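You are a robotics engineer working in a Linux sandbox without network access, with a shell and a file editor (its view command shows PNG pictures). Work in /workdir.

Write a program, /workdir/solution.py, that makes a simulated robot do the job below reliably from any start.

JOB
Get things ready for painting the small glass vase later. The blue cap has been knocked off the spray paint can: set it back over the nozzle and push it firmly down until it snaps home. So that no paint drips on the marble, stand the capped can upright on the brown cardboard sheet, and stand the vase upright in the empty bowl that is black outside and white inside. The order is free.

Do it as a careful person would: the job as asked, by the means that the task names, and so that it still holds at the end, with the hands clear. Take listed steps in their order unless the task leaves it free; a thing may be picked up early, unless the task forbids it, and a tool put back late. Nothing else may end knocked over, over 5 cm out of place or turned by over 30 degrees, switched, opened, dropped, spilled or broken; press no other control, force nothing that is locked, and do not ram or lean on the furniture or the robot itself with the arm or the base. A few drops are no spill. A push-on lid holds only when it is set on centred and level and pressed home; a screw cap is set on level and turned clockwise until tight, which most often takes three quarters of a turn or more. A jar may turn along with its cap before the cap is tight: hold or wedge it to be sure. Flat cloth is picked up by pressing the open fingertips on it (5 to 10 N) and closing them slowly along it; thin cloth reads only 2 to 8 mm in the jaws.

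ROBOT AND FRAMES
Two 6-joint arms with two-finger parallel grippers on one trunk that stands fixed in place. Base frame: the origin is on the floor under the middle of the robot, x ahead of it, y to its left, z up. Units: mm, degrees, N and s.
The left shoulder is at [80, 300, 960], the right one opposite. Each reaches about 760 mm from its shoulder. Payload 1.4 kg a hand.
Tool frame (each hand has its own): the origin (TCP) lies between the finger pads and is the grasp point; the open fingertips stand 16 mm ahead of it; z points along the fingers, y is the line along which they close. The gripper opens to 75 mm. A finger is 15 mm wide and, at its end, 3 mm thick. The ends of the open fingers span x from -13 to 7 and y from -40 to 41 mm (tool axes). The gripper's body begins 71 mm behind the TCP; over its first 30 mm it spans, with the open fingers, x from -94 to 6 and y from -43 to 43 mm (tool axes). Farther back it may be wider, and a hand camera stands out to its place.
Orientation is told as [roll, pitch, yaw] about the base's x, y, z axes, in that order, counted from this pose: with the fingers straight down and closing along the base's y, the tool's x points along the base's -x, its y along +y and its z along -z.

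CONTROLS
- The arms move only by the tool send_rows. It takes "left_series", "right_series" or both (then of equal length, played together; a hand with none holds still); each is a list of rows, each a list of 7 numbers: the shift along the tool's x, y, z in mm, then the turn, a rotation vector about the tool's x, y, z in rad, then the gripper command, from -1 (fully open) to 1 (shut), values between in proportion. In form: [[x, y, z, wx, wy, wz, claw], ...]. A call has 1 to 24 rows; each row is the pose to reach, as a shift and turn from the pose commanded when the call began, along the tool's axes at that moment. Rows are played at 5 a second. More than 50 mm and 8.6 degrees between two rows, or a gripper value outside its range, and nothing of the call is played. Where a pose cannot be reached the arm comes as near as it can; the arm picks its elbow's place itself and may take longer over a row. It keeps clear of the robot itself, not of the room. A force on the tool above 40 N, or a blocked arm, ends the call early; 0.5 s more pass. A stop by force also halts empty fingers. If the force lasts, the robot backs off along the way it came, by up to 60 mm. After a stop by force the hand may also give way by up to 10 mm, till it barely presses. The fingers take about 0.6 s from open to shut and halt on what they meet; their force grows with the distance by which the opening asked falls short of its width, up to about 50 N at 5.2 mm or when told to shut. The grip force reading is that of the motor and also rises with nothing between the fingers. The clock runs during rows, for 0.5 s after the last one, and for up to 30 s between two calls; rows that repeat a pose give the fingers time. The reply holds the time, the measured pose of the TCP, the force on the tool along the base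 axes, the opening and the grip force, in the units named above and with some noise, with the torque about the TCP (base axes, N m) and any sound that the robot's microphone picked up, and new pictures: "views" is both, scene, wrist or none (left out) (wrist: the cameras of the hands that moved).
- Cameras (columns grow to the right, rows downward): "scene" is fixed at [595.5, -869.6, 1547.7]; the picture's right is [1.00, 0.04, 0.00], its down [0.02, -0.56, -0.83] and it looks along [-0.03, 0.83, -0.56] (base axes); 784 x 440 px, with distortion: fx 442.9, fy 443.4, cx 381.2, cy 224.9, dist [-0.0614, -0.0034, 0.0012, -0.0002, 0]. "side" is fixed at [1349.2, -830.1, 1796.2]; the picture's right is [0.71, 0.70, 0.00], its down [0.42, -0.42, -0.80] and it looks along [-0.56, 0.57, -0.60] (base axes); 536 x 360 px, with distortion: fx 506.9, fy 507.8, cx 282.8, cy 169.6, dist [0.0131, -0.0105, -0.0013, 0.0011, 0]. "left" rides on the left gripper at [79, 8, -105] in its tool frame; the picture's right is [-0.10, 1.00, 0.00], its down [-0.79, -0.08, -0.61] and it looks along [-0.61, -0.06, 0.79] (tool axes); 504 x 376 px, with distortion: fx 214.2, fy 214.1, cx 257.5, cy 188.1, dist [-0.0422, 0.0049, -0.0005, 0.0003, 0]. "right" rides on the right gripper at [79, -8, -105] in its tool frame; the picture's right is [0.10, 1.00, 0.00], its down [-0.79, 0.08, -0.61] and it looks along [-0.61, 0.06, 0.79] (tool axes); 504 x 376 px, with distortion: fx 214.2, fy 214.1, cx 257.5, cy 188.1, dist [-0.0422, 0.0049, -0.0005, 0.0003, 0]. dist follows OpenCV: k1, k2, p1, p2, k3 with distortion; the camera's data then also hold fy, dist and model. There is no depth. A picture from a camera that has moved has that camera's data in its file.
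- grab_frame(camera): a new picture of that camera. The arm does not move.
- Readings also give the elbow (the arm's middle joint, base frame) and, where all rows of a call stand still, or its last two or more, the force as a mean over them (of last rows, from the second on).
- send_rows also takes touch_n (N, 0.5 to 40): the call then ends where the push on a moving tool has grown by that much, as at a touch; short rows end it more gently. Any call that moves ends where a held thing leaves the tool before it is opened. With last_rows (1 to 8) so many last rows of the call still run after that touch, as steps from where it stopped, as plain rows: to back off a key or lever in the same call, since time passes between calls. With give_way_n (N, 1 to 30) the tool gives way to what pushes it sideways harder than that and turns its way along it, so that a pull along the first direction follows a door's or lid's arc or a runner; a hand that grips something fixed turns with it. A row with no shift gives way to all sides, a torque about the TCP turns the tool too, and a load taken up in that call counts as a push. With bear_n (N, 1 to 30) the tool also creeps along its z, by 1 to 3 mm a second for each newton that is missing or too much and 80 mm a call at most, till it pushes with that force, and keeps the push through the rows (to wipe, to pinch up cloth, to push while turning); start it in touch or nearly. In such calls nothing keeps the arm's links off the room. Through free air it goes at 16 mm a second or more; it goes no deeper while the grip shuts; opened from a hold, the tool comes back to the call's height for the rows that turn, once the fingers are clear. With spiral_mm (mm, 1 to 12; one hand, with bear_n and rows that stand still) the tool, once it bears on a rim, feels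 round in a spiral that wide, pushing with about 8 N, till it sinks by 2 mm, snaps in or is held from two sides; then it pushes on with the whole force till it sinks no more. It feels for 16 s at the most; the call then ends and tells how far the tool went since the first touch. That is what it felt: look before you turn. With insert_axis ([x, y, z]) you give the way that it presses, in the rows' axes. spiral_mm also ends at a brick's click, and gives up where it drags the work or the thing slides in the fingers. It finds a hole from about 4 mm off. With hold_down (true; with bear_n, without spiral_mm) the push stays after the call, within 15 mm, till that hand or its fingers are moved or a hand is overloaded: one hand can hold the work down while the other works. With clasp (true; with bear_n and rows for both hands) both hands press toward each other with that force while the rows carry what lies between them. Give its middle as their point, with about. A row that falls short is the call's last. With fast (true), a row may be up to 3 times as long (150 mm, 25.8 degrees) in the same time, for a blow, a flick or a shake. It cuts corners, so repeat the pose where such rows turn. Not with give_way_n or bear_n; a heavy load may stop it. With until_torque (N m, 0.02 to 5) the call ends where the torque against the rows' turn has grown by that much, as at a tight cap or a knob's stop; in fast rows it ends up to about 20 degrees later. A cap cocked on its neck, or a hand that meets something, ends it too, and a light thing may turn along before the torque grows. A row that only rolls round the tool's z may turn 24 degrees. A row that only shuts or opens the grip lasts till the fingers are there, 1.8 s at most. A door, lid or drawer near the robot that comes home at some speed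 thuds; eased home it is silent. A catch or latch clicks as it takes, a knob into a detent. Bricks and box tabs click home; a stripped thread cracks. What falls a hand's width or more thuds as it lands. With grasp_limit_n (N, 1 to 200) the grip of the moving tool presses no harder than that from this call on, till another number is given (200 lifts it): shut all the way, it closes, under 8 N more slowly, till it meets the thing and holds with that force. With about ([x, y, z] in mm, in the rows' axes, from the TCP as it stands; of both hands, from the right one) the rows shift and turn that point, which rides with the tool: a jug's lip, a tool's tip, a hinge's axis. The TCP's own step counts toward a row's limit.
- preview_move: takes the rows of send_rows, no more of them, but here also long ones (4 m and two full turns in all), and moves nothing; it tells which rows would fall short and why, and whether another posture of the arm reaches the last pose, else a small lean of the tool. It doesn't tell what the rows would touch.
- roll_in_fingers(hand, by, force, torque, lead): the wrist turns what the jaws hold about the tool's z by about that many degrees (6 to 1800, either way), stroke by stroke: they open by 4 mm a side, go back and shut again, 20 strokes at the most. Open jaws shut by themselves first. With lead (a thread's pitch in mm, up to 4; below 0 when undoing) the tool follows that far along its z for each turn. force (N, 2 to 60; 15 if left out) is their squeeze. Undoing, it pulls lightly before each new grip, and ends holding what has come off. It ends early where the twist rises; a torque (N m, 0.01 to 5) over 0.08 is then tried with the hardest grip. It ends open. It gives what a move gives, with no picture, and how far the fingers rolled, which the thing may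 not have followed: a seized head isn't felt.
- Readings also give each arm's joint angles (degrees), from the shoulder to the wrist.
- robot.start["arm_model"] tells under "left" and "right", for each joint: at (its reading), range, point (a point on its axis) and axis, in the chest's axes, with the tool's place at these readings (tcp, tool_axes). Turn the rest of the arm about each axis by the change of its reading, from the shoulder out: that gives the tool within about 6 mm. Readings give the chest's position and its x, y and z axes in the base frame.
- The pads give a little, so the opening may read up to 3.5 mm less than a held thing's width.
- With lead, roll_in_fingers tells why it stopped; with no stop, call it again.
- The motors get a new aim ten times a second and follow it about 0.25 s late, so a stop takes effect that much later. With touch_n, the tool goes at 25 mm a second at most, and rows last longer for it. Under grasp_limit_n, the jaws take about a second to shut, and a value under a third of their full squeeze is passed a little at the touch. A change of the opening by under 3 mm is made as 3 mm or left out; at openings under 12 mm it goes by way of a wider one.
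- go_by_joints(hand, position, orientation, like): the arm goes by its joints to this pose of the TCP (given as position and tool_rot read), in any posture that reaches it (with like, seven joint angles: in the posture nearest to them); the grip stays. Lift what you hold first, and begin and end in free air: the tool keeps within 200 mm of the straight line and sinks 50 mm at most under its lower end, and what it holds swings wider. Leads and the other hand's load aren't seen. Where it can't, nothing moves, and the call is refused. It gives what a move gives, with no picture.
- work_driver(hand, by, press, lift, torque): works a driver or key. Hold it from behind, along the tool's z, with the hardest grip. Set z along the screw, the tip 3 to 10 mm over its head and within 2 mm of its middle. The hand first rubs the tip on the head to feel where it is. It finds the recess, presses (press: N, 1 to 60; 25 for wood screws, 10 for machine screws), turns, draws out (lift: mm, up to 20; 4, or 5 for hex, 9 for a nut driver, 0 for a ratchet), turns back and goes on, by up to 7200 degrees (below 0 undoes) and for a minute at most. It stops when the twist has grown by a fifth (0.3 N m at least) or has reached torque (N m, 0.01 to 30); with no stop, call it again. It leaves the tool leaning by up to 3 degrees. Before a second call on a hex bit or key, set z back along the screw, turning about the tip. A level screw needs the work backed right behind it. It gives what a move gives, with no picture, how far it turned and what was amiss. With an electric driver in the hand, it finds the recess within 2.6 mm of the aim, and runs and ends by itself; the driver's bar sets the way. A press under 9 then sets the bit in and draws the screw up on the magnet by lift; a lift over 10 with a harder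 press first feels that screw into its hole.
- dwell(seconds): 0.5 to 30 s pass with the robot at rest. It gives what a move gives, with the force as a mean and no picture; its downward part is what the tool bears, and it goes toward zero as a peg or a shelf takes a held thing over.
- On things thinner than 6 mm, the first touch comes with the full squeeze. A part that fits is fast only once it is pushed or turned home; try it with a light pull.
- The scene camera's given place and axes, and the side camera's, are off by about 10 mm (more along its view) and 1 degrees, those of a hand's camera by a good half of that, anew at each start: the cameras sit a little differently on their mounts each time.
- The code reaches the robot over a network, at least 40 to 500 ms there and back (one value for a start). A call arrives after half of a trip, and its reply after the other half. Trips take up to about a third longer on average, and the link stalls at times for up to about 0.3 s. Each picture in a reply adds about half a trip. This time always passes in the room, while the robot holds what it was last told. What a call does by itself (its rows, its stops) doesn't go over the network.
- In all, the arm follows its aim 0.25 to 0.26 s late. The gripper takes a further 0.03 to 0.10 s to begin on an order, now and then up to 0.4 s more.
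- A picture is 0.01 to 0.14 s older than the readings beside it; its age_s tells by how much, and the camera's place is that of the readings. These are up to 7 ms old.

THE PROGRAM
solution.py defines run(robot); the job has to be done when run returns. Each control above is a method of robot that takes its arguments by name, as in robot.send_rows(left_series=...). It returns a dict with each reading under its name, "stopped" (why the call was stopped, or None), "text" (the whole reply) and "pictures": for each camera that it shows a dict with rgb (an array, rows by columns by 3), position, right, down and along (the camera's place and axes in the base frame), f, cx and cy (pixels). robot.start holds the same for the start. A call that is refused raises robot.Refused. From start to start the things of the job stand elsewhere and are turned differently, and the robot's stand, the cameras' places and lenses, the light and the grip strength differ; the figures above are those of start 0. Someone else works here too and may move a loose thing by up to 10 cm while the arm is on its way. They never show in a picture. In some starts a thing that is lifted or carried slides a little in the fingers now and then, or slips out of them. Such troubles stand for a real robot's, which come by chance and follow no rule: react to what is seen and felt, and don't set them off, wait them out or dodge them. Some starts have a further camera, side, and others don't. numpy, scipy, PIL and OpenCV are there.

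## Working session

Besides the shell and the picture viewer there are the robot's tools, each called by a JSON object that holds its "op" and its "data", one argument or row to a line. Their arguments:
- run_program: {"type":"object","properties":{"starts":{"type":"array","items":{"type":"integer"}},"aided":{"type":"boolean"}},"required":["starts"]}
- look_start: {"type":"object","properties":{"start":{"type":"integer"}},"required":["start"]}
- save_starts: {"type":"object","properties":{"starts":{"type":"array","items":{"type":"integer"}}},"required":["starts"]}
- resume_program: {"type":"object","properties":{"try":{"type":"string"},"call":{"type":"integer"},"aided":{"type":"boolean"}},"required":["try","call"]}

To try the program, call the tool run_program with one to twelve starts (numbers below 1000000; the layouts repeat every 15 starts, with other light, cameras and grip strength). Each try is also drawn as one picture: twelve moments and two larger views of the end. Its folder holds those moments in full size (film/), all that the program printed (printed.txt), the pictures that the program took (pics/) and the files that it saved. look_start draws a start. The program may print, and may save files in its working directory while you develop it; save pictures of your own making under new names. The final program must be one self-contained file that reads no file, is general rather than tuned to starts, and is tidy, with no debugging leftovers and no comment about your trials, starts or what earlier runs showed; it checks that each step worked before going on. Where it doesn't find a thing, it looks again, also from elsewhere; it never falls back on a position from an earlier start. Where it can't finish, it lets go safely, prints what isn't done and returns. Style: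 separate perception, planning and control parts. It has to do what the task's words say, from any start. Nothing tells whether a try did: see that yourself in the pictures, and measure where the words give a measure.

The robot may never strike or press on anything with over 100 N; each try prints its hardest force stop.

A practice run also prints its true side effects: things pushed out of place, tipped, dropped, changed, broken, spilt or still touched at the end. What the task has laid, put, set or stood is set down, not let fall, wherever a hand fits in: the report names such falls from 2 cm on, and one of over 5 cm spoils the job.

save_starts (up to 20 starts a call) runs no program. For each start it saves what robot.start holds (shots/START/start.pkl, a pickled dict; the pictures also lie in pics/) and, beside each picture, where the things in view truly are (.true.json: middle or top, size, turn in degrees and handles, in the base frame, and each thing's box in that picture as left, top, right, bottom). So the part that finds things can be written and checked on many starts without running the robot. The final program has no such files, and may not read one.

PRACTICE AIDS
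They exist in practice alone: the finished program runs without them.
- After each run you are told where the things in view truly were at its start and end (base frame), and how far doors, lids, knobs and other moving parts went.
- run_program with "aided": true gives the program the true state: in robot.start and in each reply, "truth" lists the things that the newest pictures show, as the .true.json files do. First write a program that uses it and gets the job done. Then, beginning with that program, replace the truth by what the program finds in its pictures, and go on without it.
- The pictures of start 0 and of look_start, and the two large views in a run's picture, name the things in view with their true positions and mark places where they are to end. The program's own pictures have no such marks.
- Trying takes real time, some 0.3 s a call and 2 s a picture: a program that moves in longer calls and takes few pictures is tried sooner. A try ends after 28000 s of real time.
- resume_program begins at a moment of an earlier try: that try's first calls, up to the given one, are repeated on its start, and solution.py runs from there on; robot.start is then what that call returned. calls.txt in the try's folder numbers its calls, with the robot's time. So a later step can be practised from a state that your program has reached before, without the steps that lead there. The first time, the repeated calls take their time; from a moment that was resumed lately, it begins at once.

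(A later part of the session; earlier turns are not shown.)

View /workdir/pics/m0.png

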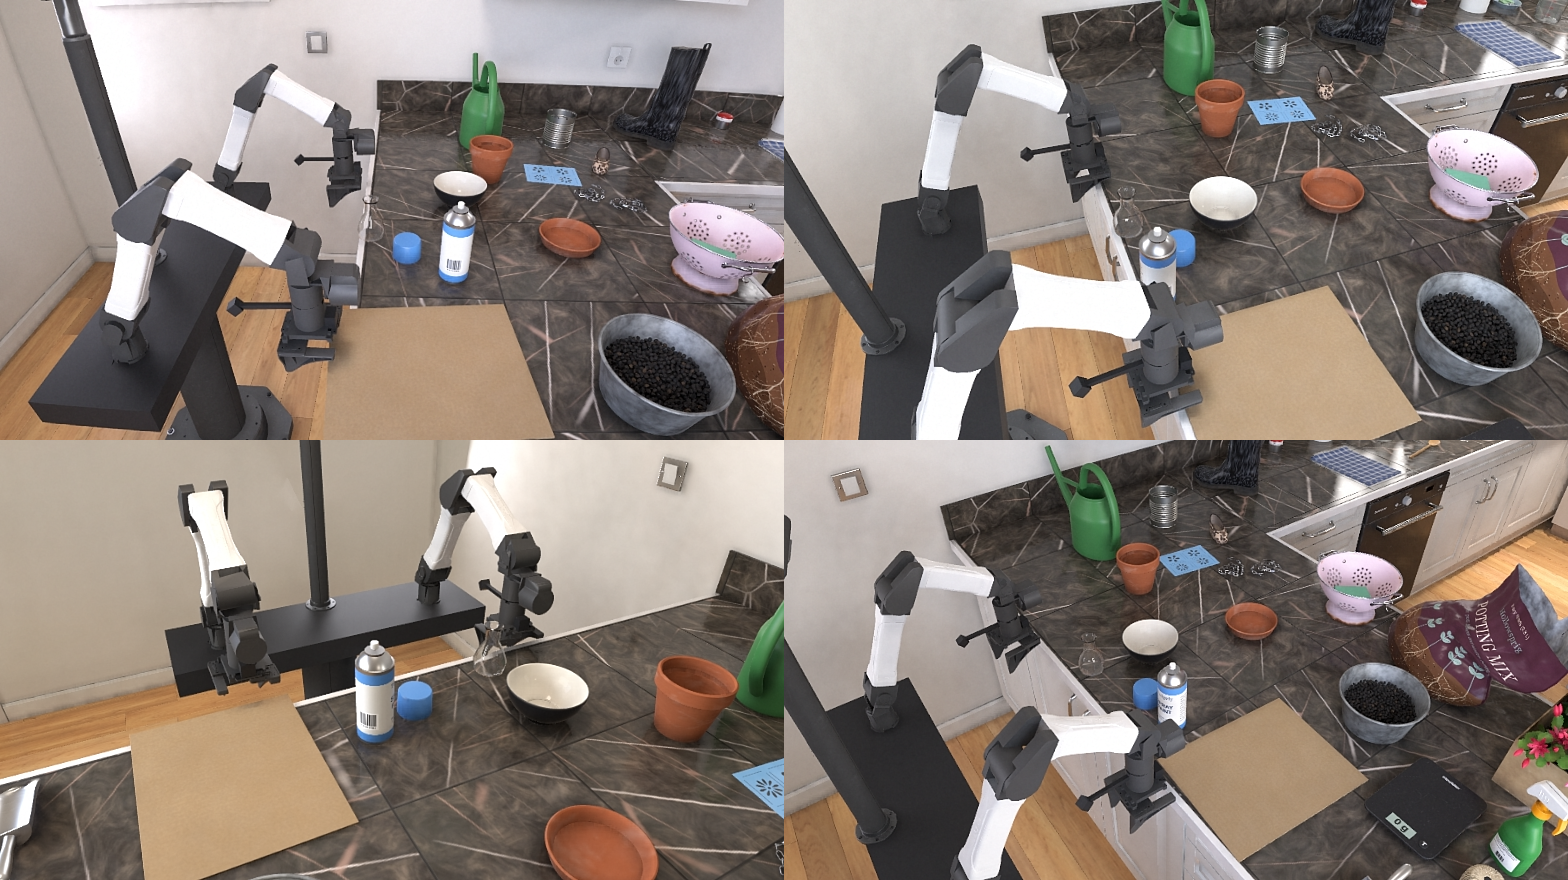

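View /workdir/pics/m1.png

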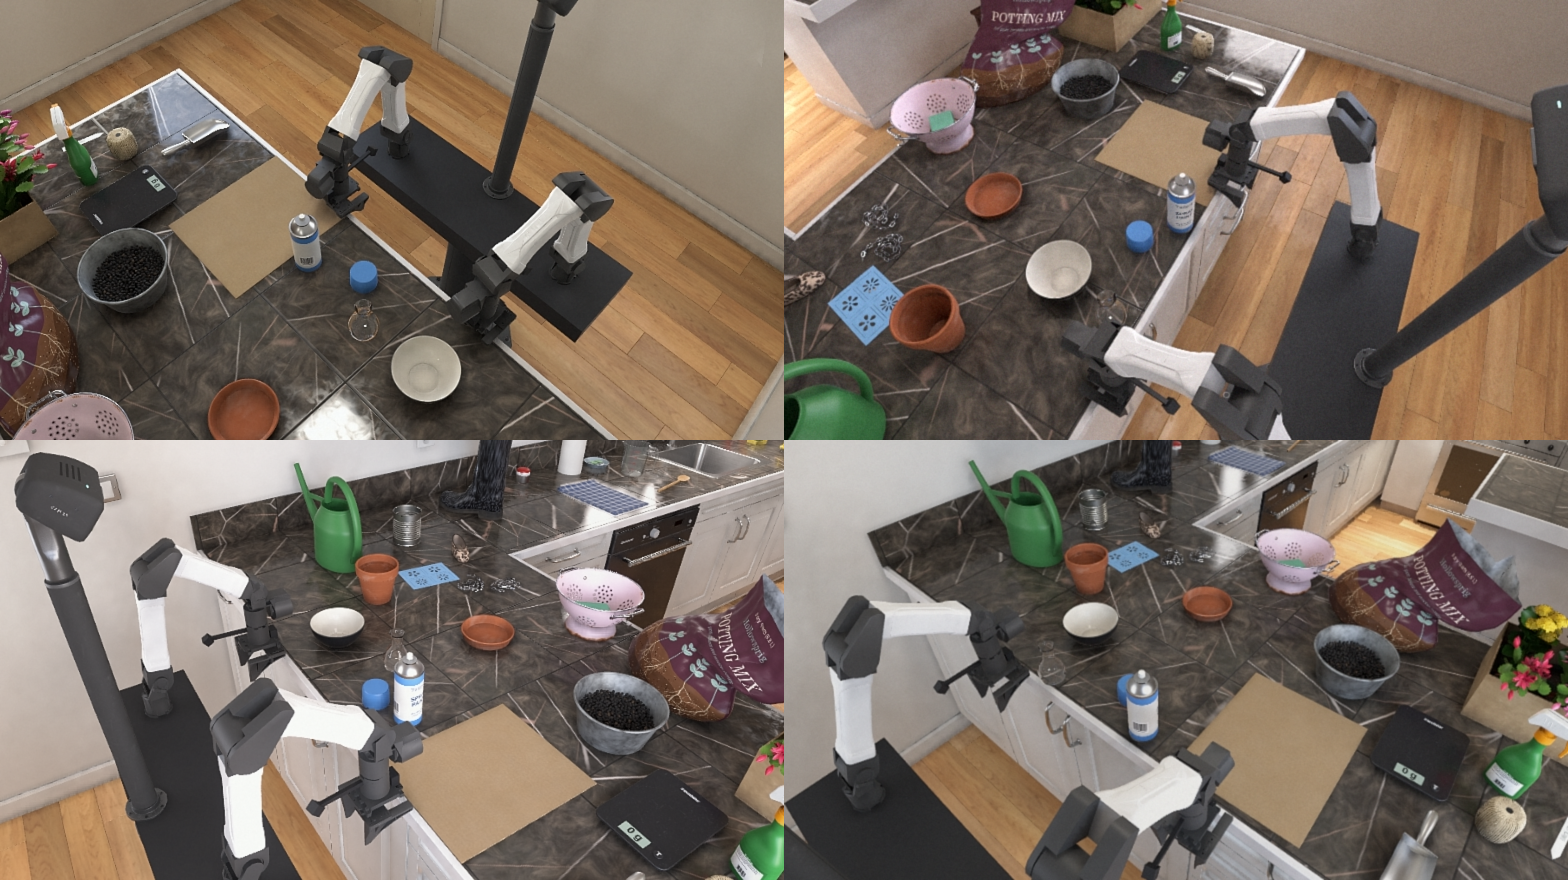

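View /workdir/pics/m2.png

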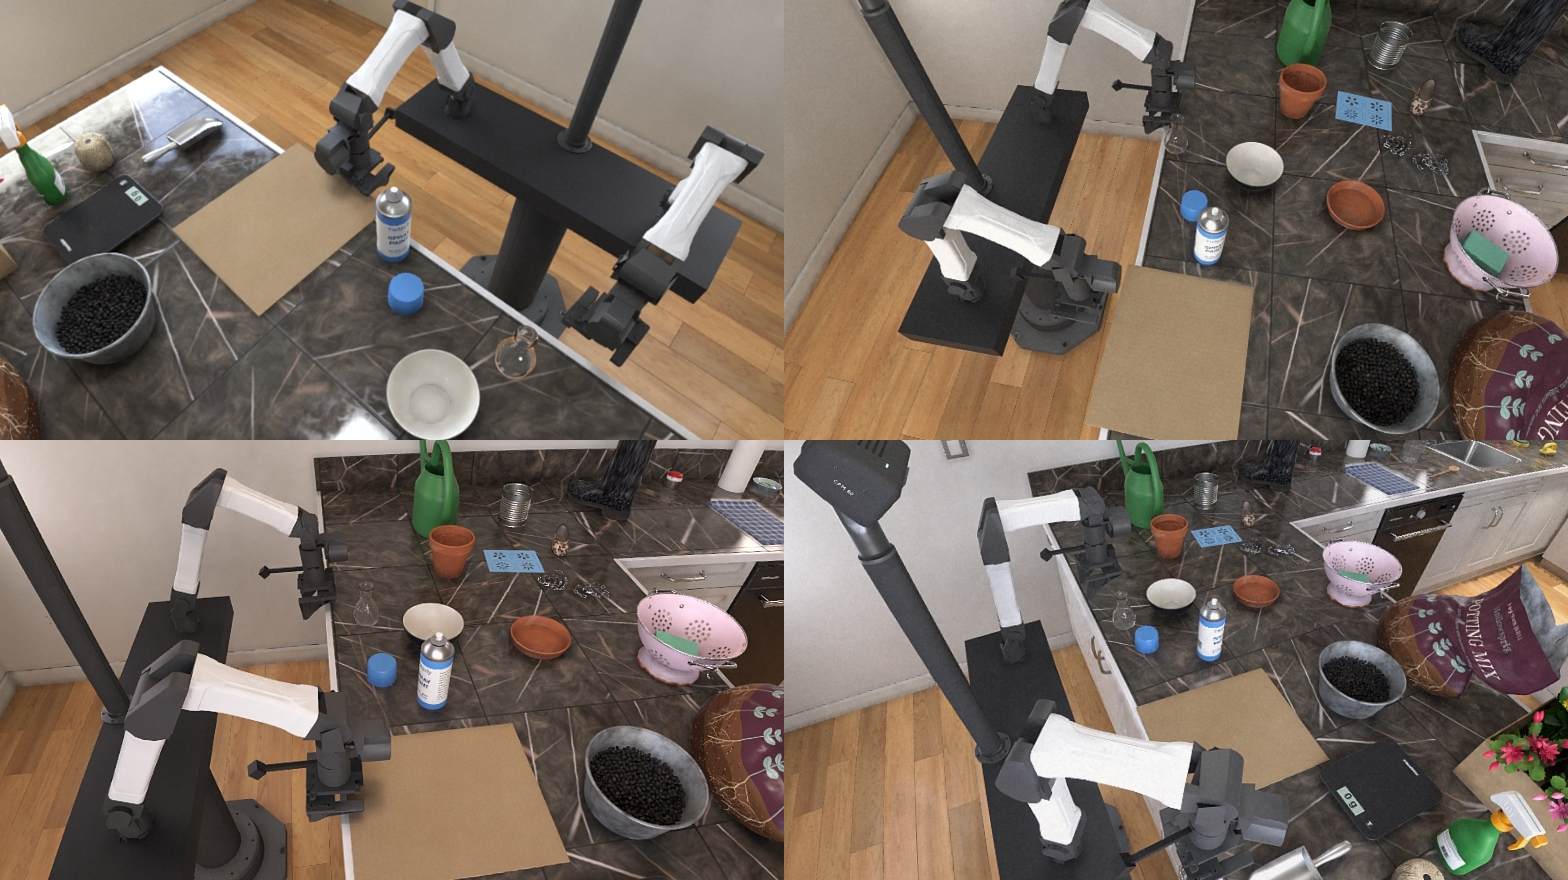

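View /workdir/pics/m3.png

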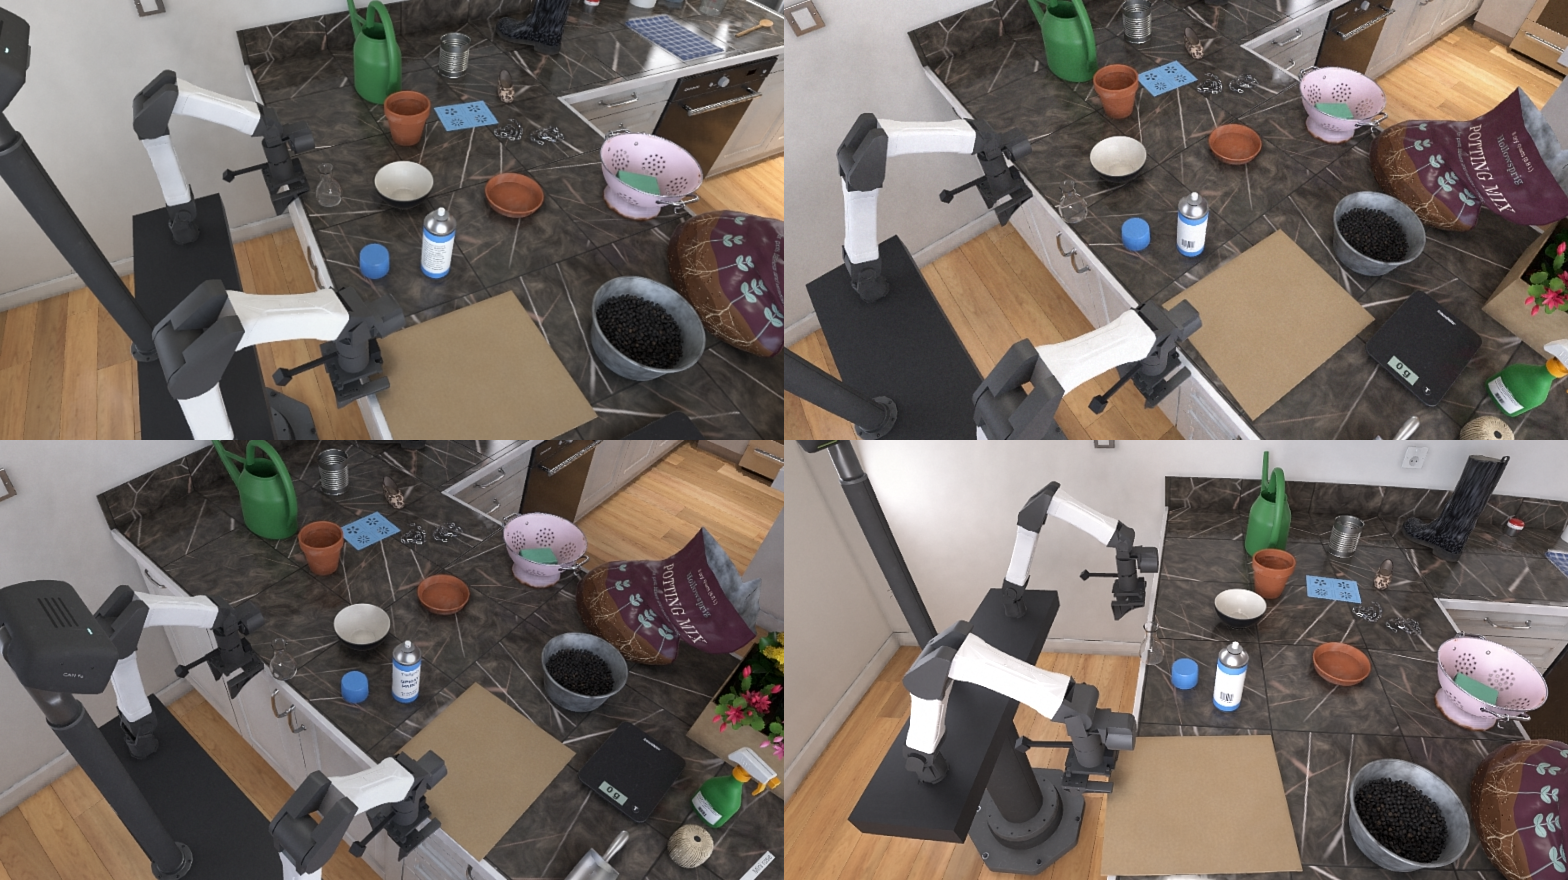

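```bash
cd /workdir; cat > crop.py <<'E'
import json,sys
from PIL import Image
W=Image.new('RGB',(1500,900))
k=0
for s in [2,8,10,12,4]:
    im=Image.open(f'shots/{s}/pics/000_scene.png')
    th={t['name']:t for t in json.load(open(f'shots/{s}/pics/000_scene.true.json'))['things']}
    for j,n in enumerate(['bud vase','spray paint can','lid']):
        b=th[n]['box']; cx=(b[0]+b[2])/2; cy=(b[1]+b[3])/2; r=[35,60,30][j]
        W.paste(im.crop((int(cx-r),int(cy-r),int(cx+r),int(cy+r))).resize((300,300),Image.LANCZOS),(k*300,j*300))
    k+=1
W.save('pics/crops.png')
W=Image.new('RGB',(536*3,360*3))
for i,s in enumerate([1,2,3,4,5,7,9,11,14]):
    W.paste(Image.open(f'shots/{s}/pics/000_side.png'),((i%3)*536,(i//3)*360))
W.save('pics/sides.png')
E
python3 crop.py
```

```text
(no output)
```

View /workdir/pics/crops.png

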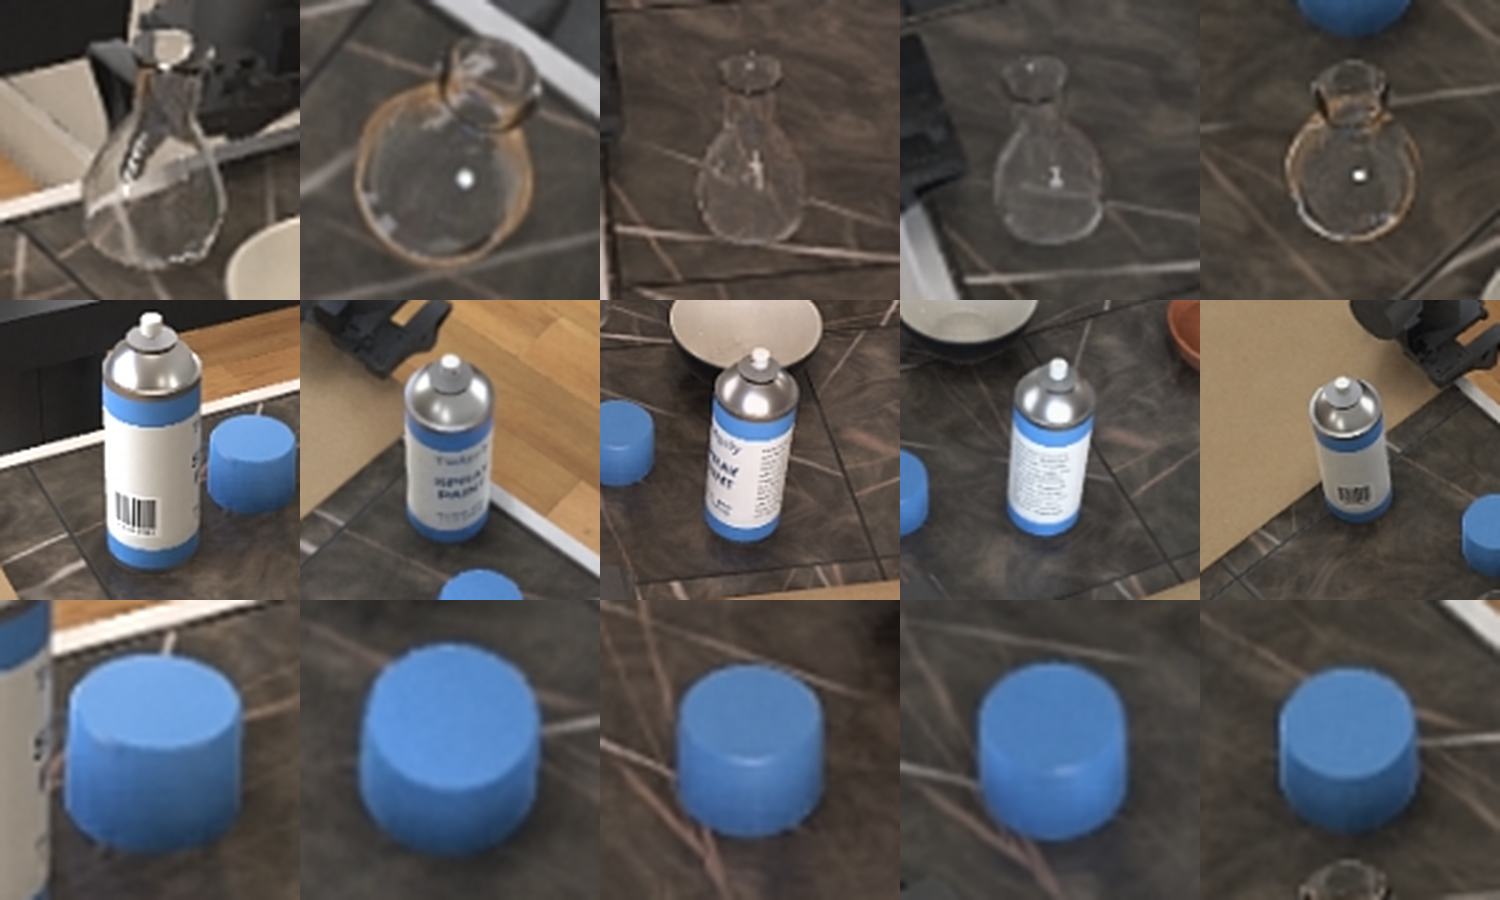

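View /workdir/pics/sides.png

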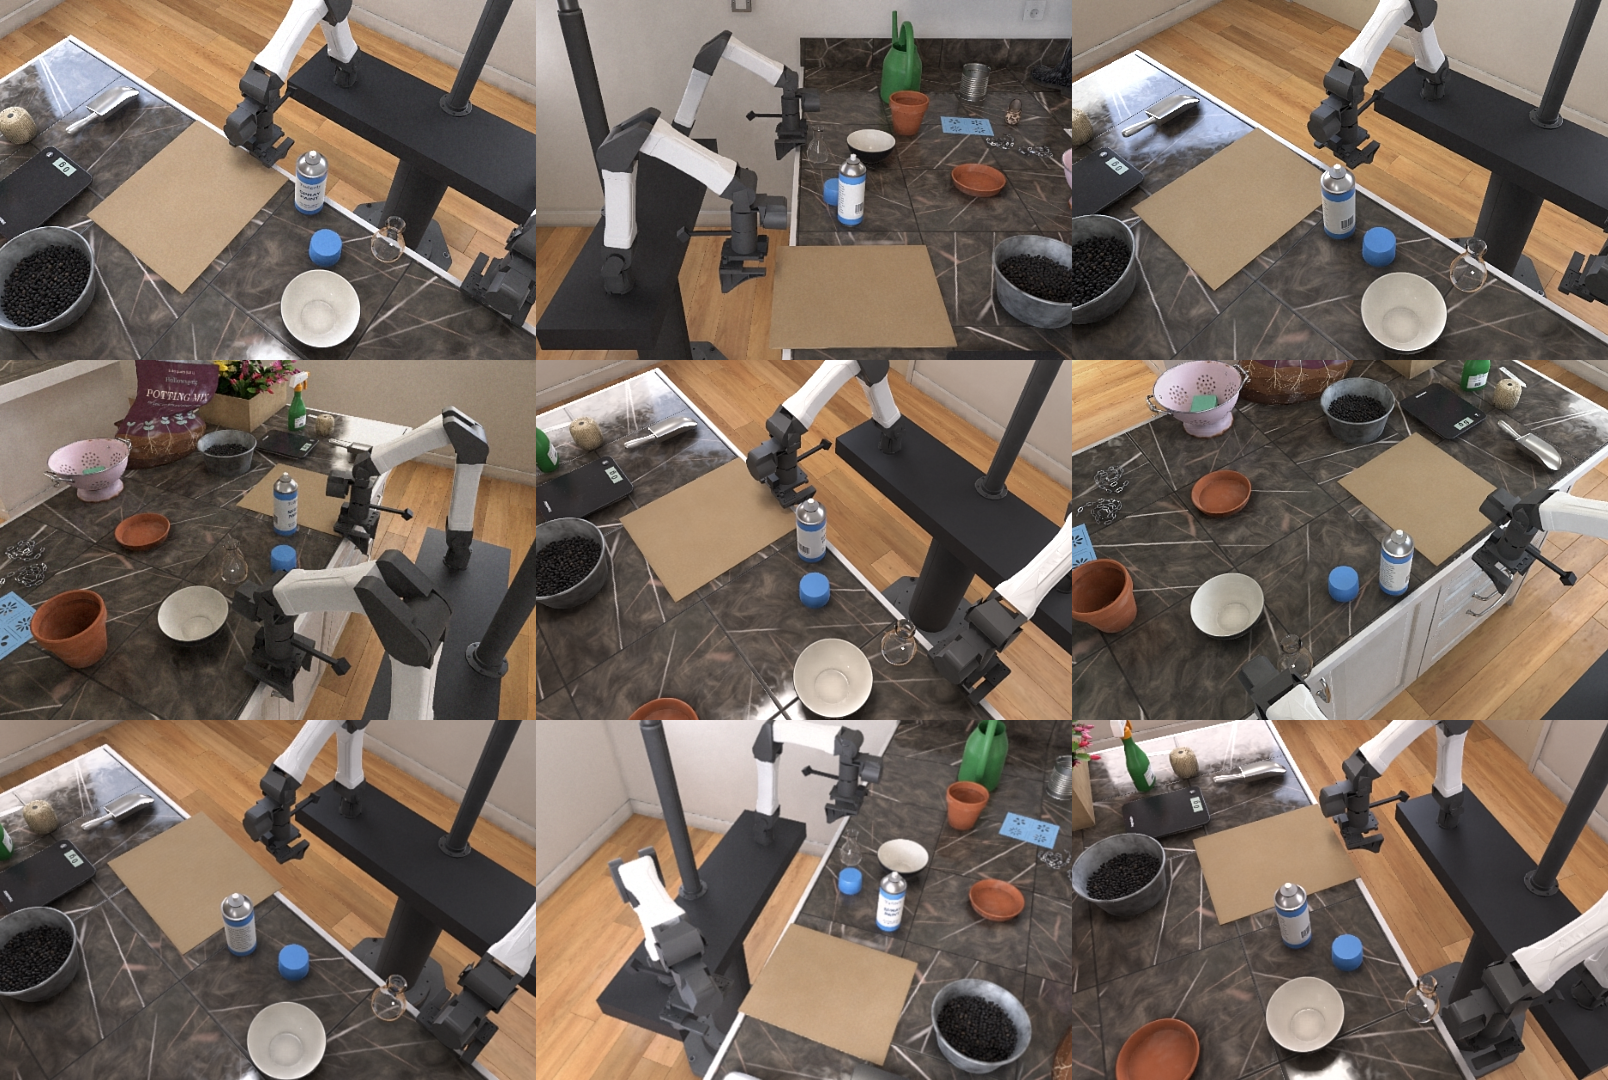

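```bash
mkdir -p /workdir/dev; cd /workdir; cat > solution.py <<'E'
import numpy as np, pickle, os, sys
from scipy.spatial.transform import Rotation as Rot
R0=np.diag([-1.,1,-1])
def rot_of(rpy): return Rot.from_euler('xyz',rpy,degrees=True).as_matrix()@R0
def tool(az,th):
    return Rot.from_euler('z',az,degrees=True).as_matrix()@Rot.from_euler('y',-th,degrees=True).as_matrix()@R0
class A:
    def __init__(s,robot): s.r=robot; s.s=robot.start; s.log=[]
    def pose(s,h): return np.array(s.s[h+'_position']),rot_of(s.s[h+'_tool_rot'])
    def rows(s,h,p,R,g=-1,step=30):
        p0,Ra=s.pose(h); d=Ra.T@(np.array(p)-p0); w=Rot.from_matrix(Ra.T@R).as_rotvec()
        n=int(max(1,np.ceil(np.linalg.norm(d)/step),np.ceil(np.degrees(np.linalg.norm(w))/6)))
        return [list(d*k/n)+list(w*k/n)+[g] for k in range(1,n+1)]
    def go(s,h,p,R,g=-1,**k):
        s.s=s.r.send_rows(**{h+'_series':s.rows(h,p,R,g)},**k)
        q,Q=s.pose(h)
        print(h,'t',s.s['time'],'err',np.round(q-p,1),np.round(np.degrees(Rot.from_matrix(Q@R.T).as_rotvec()),1),s.s[h+'_joint angles'],s.s[h+'_contact_force'],s.s['stopped'])
        return s.s
def run(robot):
    print(os.getcwd(),sys.version,os.listdir('.'),[m for m in dir(robot) if not m.startswith('_')])
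    a=A(robot)
    print(robot.preview_move(right_series=[[0,0,0,0,0,0,-1]]))
    print(robot.preview_move(right_series=[[0,0,-100,0,0,0,-1],[-600,0,-100,0,0,0,-1]]))
    for h,y in(('right',-300),('left',300)):
        a.go(h,[330,y,1100],tool(0,0))
    print(a.s['text']); print(a.s.keys())
    for h,y,az in(('right',-300,25),('left',300,-25)):
        for i in range(4): a.go(h,[380,y*.6,1150],tool(az,15))
        r=robot.grab_frame(camera=h); print(r.keys(), r['text'])
    robot.grab_frame(camera='scene')
    h='right'
    for dx in [(3,0,0),(-3,0,0),(0,3,0),(0,-3,0),(0,0,3),(0,0,-3)]:
        p,R=a.pose(h); print('step',dx)
        for i in range(4): a.go(h,p+dx,R)
    r=robot.dwell(seconds=3); print(r['text'])
E
```

```text
(no output)
```

{"op": "run_program", "data": {
  "starts": [0],
  "aided": true
}}

```text
start 0: the program ran to its end; ended at 34 s after 40 calls; force stops 0; side effects: none; picture: runs/002_start0/film.png
truly, at the start (base frame, mm): spray paint can middle [724.0, -92.0, 998.0], turned 108.0 degrees; spray card top [655.0, -349.0, 913.0], turned -175.0 degrees; bud vase middle [530.0, 47.0, 968.0], turned 87.0 degrees; cereal bowl middle [770.0, 229.0, 944.0], turned 3.0 degrees; scrap cardboard sheet middle [655.0, -349.0, 912.0], turned -175.0 degrees; lid middle [620.0, -20.0, 933.0], turned -90.0 degrees; left pot cupboard door middle [552.0, 381.0, 484.0], turned to 0.0 degrees (shut 0.0, open 108.0); spray button middle [724.0, -92.0, 1096.0], slid to -0.0 (shut 0.0, open 3.0)
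truly, at the end (base frame, mm): spray paint can middle [724.0, -92.0, 998.0], turned 108.0 degrees; spray card top [655.0, -349.0, 913.0], turned -175.0 degrees; bud vase middle [530.0, 47.0, 968.0], turned 87.0 degrees; cereal bowl middle [770.0, 229.0, 944.0], turned 3.0 degrees; scrap cardboard sheet middle [655.0, -349.0, 912.0], turned -175.0 degrees; lid middle [620.0, -20.0, 933.0], turned -90.0 degrees; spray button middle [724.0, -92.0, 1096.0], slid to -0.0 (shut 0.0, open 3.0)
truly, parts that move: left pot cupboard door turns from 0 (shut) to 108 (open) degrees: 0 at the start, 0 to 0 on the way, 0 at the end; spray button slides from 0 (shut) to 3 (open) mm: -0 at the start, -0 to -0 on the way, -0 at the end
0.2] [1.8, -0.5, 0.5] None
right t 19.1 err [ 0.2  0.2 -0.2] [ 0.1  0.  -0.3] [4.9, 13.5, 0.0, 75.3, 87.4, 89.5, 0.4] [2.3, -1.2, 0.8] None
right t 19.9 err [ 0.2  0.3 -0.2] [ 0.1  0.  -0.2] [4.9, 13.4, 0.0, 75.3, 87.4, 89.5, 0.4] [1.4, 0.2, 0.1] None
right t 20.7 err [ 0.2  0.4 -0.1] [ 0.1  0.  -0.1] [5.0, 13.4, 0.0, 75.3, 87.4, 89.5, 0.2] [1.7, 0.3, 0.5] None
step (0, -3, 0)
right t 21.5 err [0.  1.4 0. ] [ 0.  -0.   0.1] [4.7, 13.4, 0.0, 75.3, 87.4, 89.5, -0.1] [0.8, 0.5, -0.2] None
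right t 22.3 err [0.2 0.  0.1] [ 0.  -0.   0.2] [4.5, 13.4, 0.0, 75.3, 87.4, 89.5, -0.4] [1.6, 0.8, 0.6] None
right t 23.1 err [0.2 0.  0.1] [-0.1 -0.   0.2] [4.5, 13.4, 0.0, 75.3, 87.4, 89.5, -0.4] [1.3, 0.8, -0.3] None
right t 23.9 err [ 0.1 -0.7  0.1] [-0.1 -0.  -0. ] [4.3, 13.4, 0.0, 75.3, 87.4, 89.5, -0.4] [2.9, 0.7, 2.3] None
step (0, 0, 3)
right t 24.8 err [-0.7 -0.1 -3. ] [-0.   0.2  0. ] [4.3, 13.4, 0.0, 75.3, 87.6, 89.5, -0.4] [-0.2, -0.3, -1.3] None
right t 25.6 err [-0.1 -0.1 -0.6] [ 0.  -0.2 -0. ] [4.4, 13.4, 0.0, 74.8, 87.8, 89.5, -0.4] [4.1, 1.2, 1.7] None
right t 26.4 err [-0.1  0.1 -0.7] [ 0.  -0.1  0. ] [4.4, 13.4, 0.0, 74.8, 87.8, 89.5, -0.4] [1.6, 0.1, -0.3] None
right t 27.2 err [-0.1  0.1 -0.6] [ 0.  -0.2 -0. ] [4.4, 13.4, 0.0, 74.8, 87.8, 89.5, -0.4] [1.0, 0.0, -1.5] None
step (0, 0, -3)
right t 28.0 err [0.7 0.2 2.7] [ 0.  -0.2  0.1] [4.4, 13.3, 0.0, 74.8, 87.6, 89.5, -0.4] [3.2, 1.1, 2.5] None
right t 28.8 err [ 0.2 -0.1 -0.5] [0. 0. 0.] [4.3, 13.1, 0.0, 75.9, 86.9, 89.5, -0.4] [4.1, 0.8, 2.6] None
right t 29.6 err [ 0.1  0.1 -0.3] [-0.   0.  -0.1] [4.4, 13.1, 0.0, 75.9, 86.9, 89.5, -0.2] [3.4, -0.1, 1.1] None
right t 30.5 err [ 0.1  0.2 -0.3] [ 0.  -0.1 -0.1] [4.4, 13.1, 0.0, 75.9, 86.9, 89.5, -0.2] [4.5, 0.6, 2.2] None
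time: 34.1
left_position: [354.8, 276.5, 1041.9]
left_tool_rot: [-0.5, -4.1, -4.9]
left_contact_force: [0.2, -0.7, -0.6]
left_mean force: [0.38, 0.08, -0.66]
left_moment: [0.0, 0.0, 0.04]
left_opening: 75.0
left_grip_force: 0.2
left_joint angles: [4.4, 13.1, 0.0, 75.2, 87.7, 89.4, -0.6]
left_elbow: [138.9, 293.9, 1217.0]
right_position: [356.2, -276.1, 1038.6]
right_tool_rot: [0.4, -4.2, 4.6]
right_contact_force: [3.3, 1.4, 2.5]
right_mean force: [3.36, 0.45, 1.82]
right_moment: [-0.01, 0.04, 0.03]
right_opening: 75.0
right_grip_force: 0.0
right_joint angles: [4.4, 13.1, 0.0, 75.9, 86.9, 89.5, -0.2]
right_elbow: [139.0, -294.0, 1216.9]
chest position: [0.2, -0.0, 960.1]
chest axes: [[1.0, 0.0, 0.0], [0.0, 1.0, 0.0], [0.0, 0.0, 1.0]]
```

```bash
cd /workdir; ls -R runs/002_start0; head -c 5500 runs/002_start0/printed.txt; head -5 runs/002_start0/calls.txt
```

```text
runs/002_start0:
calls.txt
film
film.png
pics
printed.txt
solution.py

runs/002_start0/film:
00_0s.png
01_6s.png
02_6s.png
03_11s.png
04_11s.png
05_17s.png
06_17s.png
07_22s.png
08_28s.png
09_34s.png
10_34s.png
11_34s.png

runs/002_start0/pics:
000_left.json
000_left.png
000_right.json
000_right.png
000_scene.json
000_scene.png
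000_side.json
000_side.png
010_right.json
010_right.png
016_left.json
016_left.png
017_scene.json
017_scene.png
/workdir/runs/002_start0 3.13.15 (main, Aug  5 2026, 12:25:43) [GCC 15.3.0] ['.link', 'solution.py', 'printed.txt', 'pics'] ['Refused', 'start']
{'stopped': None, 'text': 'every row is in reach', 'every row is in reach': '', 'truth': [{'name': 'spray paint can', 'centre': [724.0, -92.0, 998.0], 'size': [66.0, 66.0, 177.0], 'yaw': 108.0, 'tilt': 0, 'foot_top_z': [910.0, 1087.0]}, {'name': 'spray card', 'top': [655.0, -349.0, 913.0], 'size': [200.0, 160.0], 'yaw': -175.0}, {'name': 'bud vase', 'centre': [530.0, 47.0, 968.0], 'size': [70.0, 68.0, 116.0], 'yaw': 87.0, 'tilt': 0, 'foot_top_z': [910.0, 1026.0]}, {'name': 'cereal bowl', 'centre': [770.0, 229.0, 944.0], 'size': [150.0, 148.0, 68.0], 'yaw': 3.0, 'tilt': 0, 'foot_top_z': [910.0, 978.0]}, {'name': 'scrap cardboard sheet', 'centre': [655.0, -349.0, 912.0], 'size': [360.0, 300.0, 4.0], 'yaw': -175.0, 'tilt': 0, 'foot_top_z': [910.0, 913.0]}, {'name': 'lid', 'centre': [620.0, -20.0, 933.0], 'size': [68.0, 68.0, 46.0], 'yaw': -90.0, 'tilt': 0, 'foot_top_z': [910.0, 956.0]}, {'name': 'left pot cupboard door', 'centre': [552.0, 381.0, 484.0], 'handles': [[503.0, 197.0, 745.0]], 'moves': 'turns', 'axis': [0.0, 0.0, -1.0], 'pivot': [543.0, 601.0, 484.0], 'now': 0.0, 'shut_open': [0.0, 108.0]}, {'name': 'spray button', 'centre': [724.0, -92.0, 1096.0], 'moves': 'slides', 'axis': [0.0, 0.0, -1.0], 'now': -0.0, 'shut_open': [0.0, 3.0]}], 'pictures': {}}
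{'stopped': None, 'text': 'right hand would fall short: row 2 (row 2: joint 4 at its end (1 is at the shoulder); short by 557.0 mm and 0.0 degrees; no clear posture reaches the last pose from here)', 'right hand would fall short': 'row 2 (row 2: joint 4 at its end (1 is at the shoulder); short by 557.0 mm and 0.0 degrees; no clear posture reaches the last pose from here)', 'truth': [{'name': 'spray paint can', 'centre': [724.0, -92.0, 998.0], 'size': [66.0, 66.0, 177.0], 'yaw': 108.0, 'tilt': 0, 'foot_top_z': [910.0, 1087.0]}, {'name': 'spray card', 'top': [655.0, -349.0, 913.0], 'size': [200.0, 160.0], 'yaw': -175.0}, {'name': 'bud vase', 'centre': [530.0, 47.0, 968.0], 'size': [70.0, 68.0, 116.0], 'yaw': 87.0, 'tilt': 0, 'foot_top_z': [910.0, 1026.0]}, {'name': 'cereal bowl', 'centre': [770.0, 229.0, 944.0], 'size': [150.0, 148.0, 68.0], 'yaw': 3.0, 'tilt': 0, 'foot_top_z': [910.0, 978.0]}, {'name': 'scrap cardboard sheet', 'centre': [655.0, -349.0, 912.0], 'size': [360.0, 300.0, 4.0], 'yaw': -175.0, 'tilt': 0, 'foot_top_z': [910.0, 913.0]}, {'name': 'lid', 'centre': [620.0, -20.0, 933.0], 'size': [68.0, 68.0, 46.0], 'yaw': -90.0, 'tilt': 0, 'foot_top_z': [910.0, 956.0]}, {'name': 'left pot cupboard door', 'centre': [552.0, 381.0, 484.0], 'handles': [[503.0, 197.0, 745.0]], 'moves': 'turns', 'axis': [0.0, 0.0, -1.0], 'pivot': [543.0, 601.0, 484.0], 'now': 0.0, 'shut_open': [0.0, 108.0]}, {'name': 'spray button', 'centre': [724.0, -92.0, 1096.0], 'moves': 'slides', 'axis': [0.0, 0.0, -1.0], 'now': -0.0, 'shut_open': [0.0, 3.0]}], 'pictures': {}}
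right t 2.0 err [ 23.   -0.6 -78.8] [0.1 0.4 0.1] [-0.1, 15.6, 0.0, 77.4, 87.4, 89.9, -0.2] [2.2, -0.4, -0.5] None
left t 3.9 err [ 22.2   1.2 -78.4] [-0.4  0.5  0.2] [-0.4, 15.5, 0.0, 77.5, 87.5, 89.6, -0.3] [1.4, -0.3, -1.4] None
time: 3.9
left_position: [352.2, 301.2, 1021.6]
left_tool_rot: [-0.4, 0.5, 0.2]
left_contact_force: [1.4, -0.3, -1.4]
left_moment: [0.05, -0.04, -0.01]
left_opening: 75.0
left_grip_force: 0.1
left_joint angles: [-0.4, 15.5, 0.0, 77.5, 87.5, 89.6, -0.3]
left_elbow: [151.1, 301.0, 1214.0]
left hand out of reach, approached as far as the arm can: row 6 (row 6: joint 4 at its end (1 is at the shoulder); short by 22.0 mm and 0.0 degrees)
right_position: [353.0, -300.5, 1021.3]
right_tool_rot: [0.1, 0.4, 0.1]
right_contact_force: [1.6, -0.9, 0.2]
right_moment: [0.0, 0.0, 0.02]
right_opening: 75.0
right_grip_force: 0.1
right_joint angles: [-0.1, 15.6, 0.0, 77.4, 87.4, 89.9, -0.2]
right_elbow: [151.1, -299.9, 1214.0]
left joints allow a turn about the tool's z of: [120.0, -120.0]
chest position: [0.2, -0.0, 960.1]
chest axes: [[1.0, 0.0, 0.0], [0.0, 1.0, 0.0], [0.0, 0.0, 1.0]]
dict_keys(['stopped', 'text', 'time', 'left_position', 'left_tool_rot', 'left_contact_force', 'left_moment', 'left_opening', 'left_grip_force', 'left_joint angles', 'left_elbow', 'left hand out of reach, approached as far as the arm can', 'right_position', 'right_tool_rot', 'right_contact_force', 'right_moment', 'right_opening', 'right_grip_force', 'right_joint angles', 'right_elbow', "left joints allow a turn about the tool's z of", 'chest position', 'chest axes', 'truth', 'pictures'])
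right t 4.7 err [ -26.  -114.1 -124.3] [ -3.2  14.4 -23.5] [1.1, 15.2, 0.0, 76.7, 87.7, 89.8, -0.2] [0.7, -1.3, -1.4] None
right t 5.5 err [ -26.2 -107.7 -119.2] [ -3.   13.2 -22.4] [2.3, 14.5, 0.0, 76.3, 87.7, 89.8, -0.2] [-0.6, -0.4, -2.2] None
right t 6.3 err [ -25.4 -102.8 -114.8] [ -2.6  12.2 -21.2] [3.1, 13.9, 0.0, 75.9, 87.6, 89.5, -0.5] [0.9, 0.4, -1.3] None
right t 7.2 err [ -24.2  -96.1 -110.6] [ -2.6  11.2 -20.1] [4.4, 13.6, 0.0, 75.2, 87.7, 89.5, -0.4] [0.1, -0.4, -1.6] None
dict_keys(['stopped', 'text', 'taken', 'truth', 'pictures']) taken
left t 8.1 err [ -27.6  114.8 -123.3] [ 2.9 14.1 23.7] [0.8, 14.6, 0.0, 77.3, 87.5, 89.6, -0.3] [-3.7, 2.0, -4.0] None
left t 8.9 err [ -25.9  108.5 -118.1] [ 2.8 13.1 22.2] [2.0, 14.4, 0.0, 76.2, 87.8, 89.6, -0.5] [3.5, 0.2, 0.0] None
left t 9.8 err [ -25.6  102.5 -112.4] [ 2.6 11.8 21.1] [3.2, 13.5, 0.0, 75.7, 87.7, 89.6, -0.6] [-0.9, 11 0.1 s preview_move
2 0.2 s preview_move
3 2.0 s send_rows
4 3.9 s send_rows
5 4.7 s send_rows
```

```bash
cd /workdir/dev; cat > kin.py <<'E'
import numpy as np
from scipy.spatial.transform import Rotation as Rot
R0=np.diag([-1.,1,-1])
def rx(a): return Rot.from_euler('x',a,degrees=True).as_matrix()
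def ry(a): return Rot.from_euler('y',a,degrees=True).as_matrix()
def rz(a): return Rot.from_euler('z',a,degrees=True).as_matrix()
def rot_of(rpy): return Rot.from_euler('xyz',rpy,degrees=True).as_matrix()@R0
def tool(az,th): return rz(az)@ry(-th)@R0
L1,L2,L3,OFF,BEND=264.0,252.3,74.0,np.array([43.9,0,166.2]),13.76
LIM=np.array([[-148,173],[-88,118],[2,175],[-88,88],[2,178],[-118,118.]])
MIR=np.diag([1.,-1,1])
def fk(h,q):
    q1,q2,q4,q5,q6,q7=q; r=np.radians
    B=rz(q1); M=B@ry(q2+q4+q5-180)
    R=M@rx(90-q6)@rz(-q7)@R0
    j5=np.array([20+L1*np.sin(r(q2))+L2*np.sin(r(q2+q4-BEND)),0,L1*np.cos(r(q2))+L2*np.cos(r(q2+q4-BEND))])
    p=np.array([60,-300,960.])+B@j5+M@[0,0,-L3]+R@OFF
    return (MIR@p,MIR@R@MIR) if h=='left' else (p,R)
def ik(h,p,R):
    p=np.array(p,float)
    if h=='left': p,R=MIR@p,MIR@R@MIR
    W=p-R@OFF-[60,-300,960]
    q1=np.degrees(np.arctan2(W[1],W[0]))
    a,b,c=Rot.from_matrix(rz(-q1)@R@R0).as_euler('YXZ',degrees=True)
    j5=rz(-q1)@W-ry(a)@[0,0,-L3]-[20,0,0]
    d=np.hypot(j5[0],j5[2])
    if d>=L1+L2 or d<20: return None
    e=np.arccos((d*d-L1*L1-L2*L2)/(2*L1*L2))
    q2=np.degrees(np.arctan2(j5[0],j5[2])-np.arctan2(L2*np.sin(e),L1+L2*np.cos(e)))
    q4=np.degrees(e)+BEND
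    return np.array([q1,q2,q4,a+180-q2-q4,90-b,-c])
def margin(h,p,R):
    q=ik(h,p,R)
    if q is None: return -99
    lo=LIM[:,0].copy(); lo[2]=BEND+10
    return min((q-lo).min(),(LIM[:,1]-q).min())
def joints(s,h): return np.delete(np.array(s[h+'_joint angles']),2)
if __name__=='__main__':
    print(fk('left',[4.4,13.1,75.2,87.7,89.4,-0.6])[0],[354.8, 276.5, 1041.9])
    print(ik('right',[356.2, -276.1, 1038.6],rot_of([0.4, -4.2, 4.6])),[4.4, 13.1, 0.0, 75.9, 86.9, 89.5, -0.2])
    for th in [0,15,30,40,50,60,70,80,90]:
        print(th,end=': ')
        for z in [940,1010,1090,1140,1200,1260]:
            xs=[x for x in range(150,900,5) if margin('right',[x,-300,z],tool(0,th))>2]
            print(z,(xs[0],xs[-1]) if xs else None,end=' ')
        print()
E
python3 kin.py; cd ..; python3 - <<'E'
from PIL import Image
W=Image.new('RGB',(504*4,376*2))
for i,s in enumerate([1,4,11,12]):
    W.paste(Image.open(f'shots/{s}/pics/000_left.png'),(i*504,0));W.paste(Image.open(f'shots/{s}/pics/000_right.png'),(i*504,376))
W.save('pics/hands.png')
E
```

```text
[ 355.0009076   276.01640708 1041.7114109 ] [354.8, 276.5, 1041.9]
[ 4.4096627  12.98975171 76.04706554 86.7645311  89.58606226 -0.1898311 ] [4.4, 13.1, 0.0, 75.9, 86.9, 89.5, -0.2]
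0: 940 (150, 480) 1010 (195, 375) 1090 None 1140 None 1200 None 1260 None 
15: 940 (150, 560) 1010 (150, 510) 1090 None 1140 None 1200 None 1260 None 
30: 940 (150, 630) 1010 (150, 590) 1090 (185, 525) 1140 (270, 440) 1200 None 1260 None 
40: 940 (150, 675) 1010 (150, 640) 1090 (150, 580) 1140 (195, 530) 1200 (320, 410) 1260 None 
50: 940 (180, 720) 1010 (160, 690) 1090 (160, 635) 1140 (160, 590) 1200 (205, 515) 1260 None 
60: 940 (225, 760) 1010 (185, 735) 1090 (185, 690) 1140 (185, 650) 1200 (185, 590) 1260 (210, 495) 
70: 940 (265, 790) 1010 (230, 770) 1090 (205, 735) 1140 (205, 700) 1200 (205, 650) 1260 (205, 580) 
80: 940 (380, 815) 1010 (270, 800) 1090 (220, 775) 1140 (220, 745) 1200 (220, 705) 1260 (220, 645) 
90: 940 (415, 830) 1010 (300, 825) 1090 (260, 800) 1140 (230, 780) 1200 (230, 745) 1260 (230, 700) 
```

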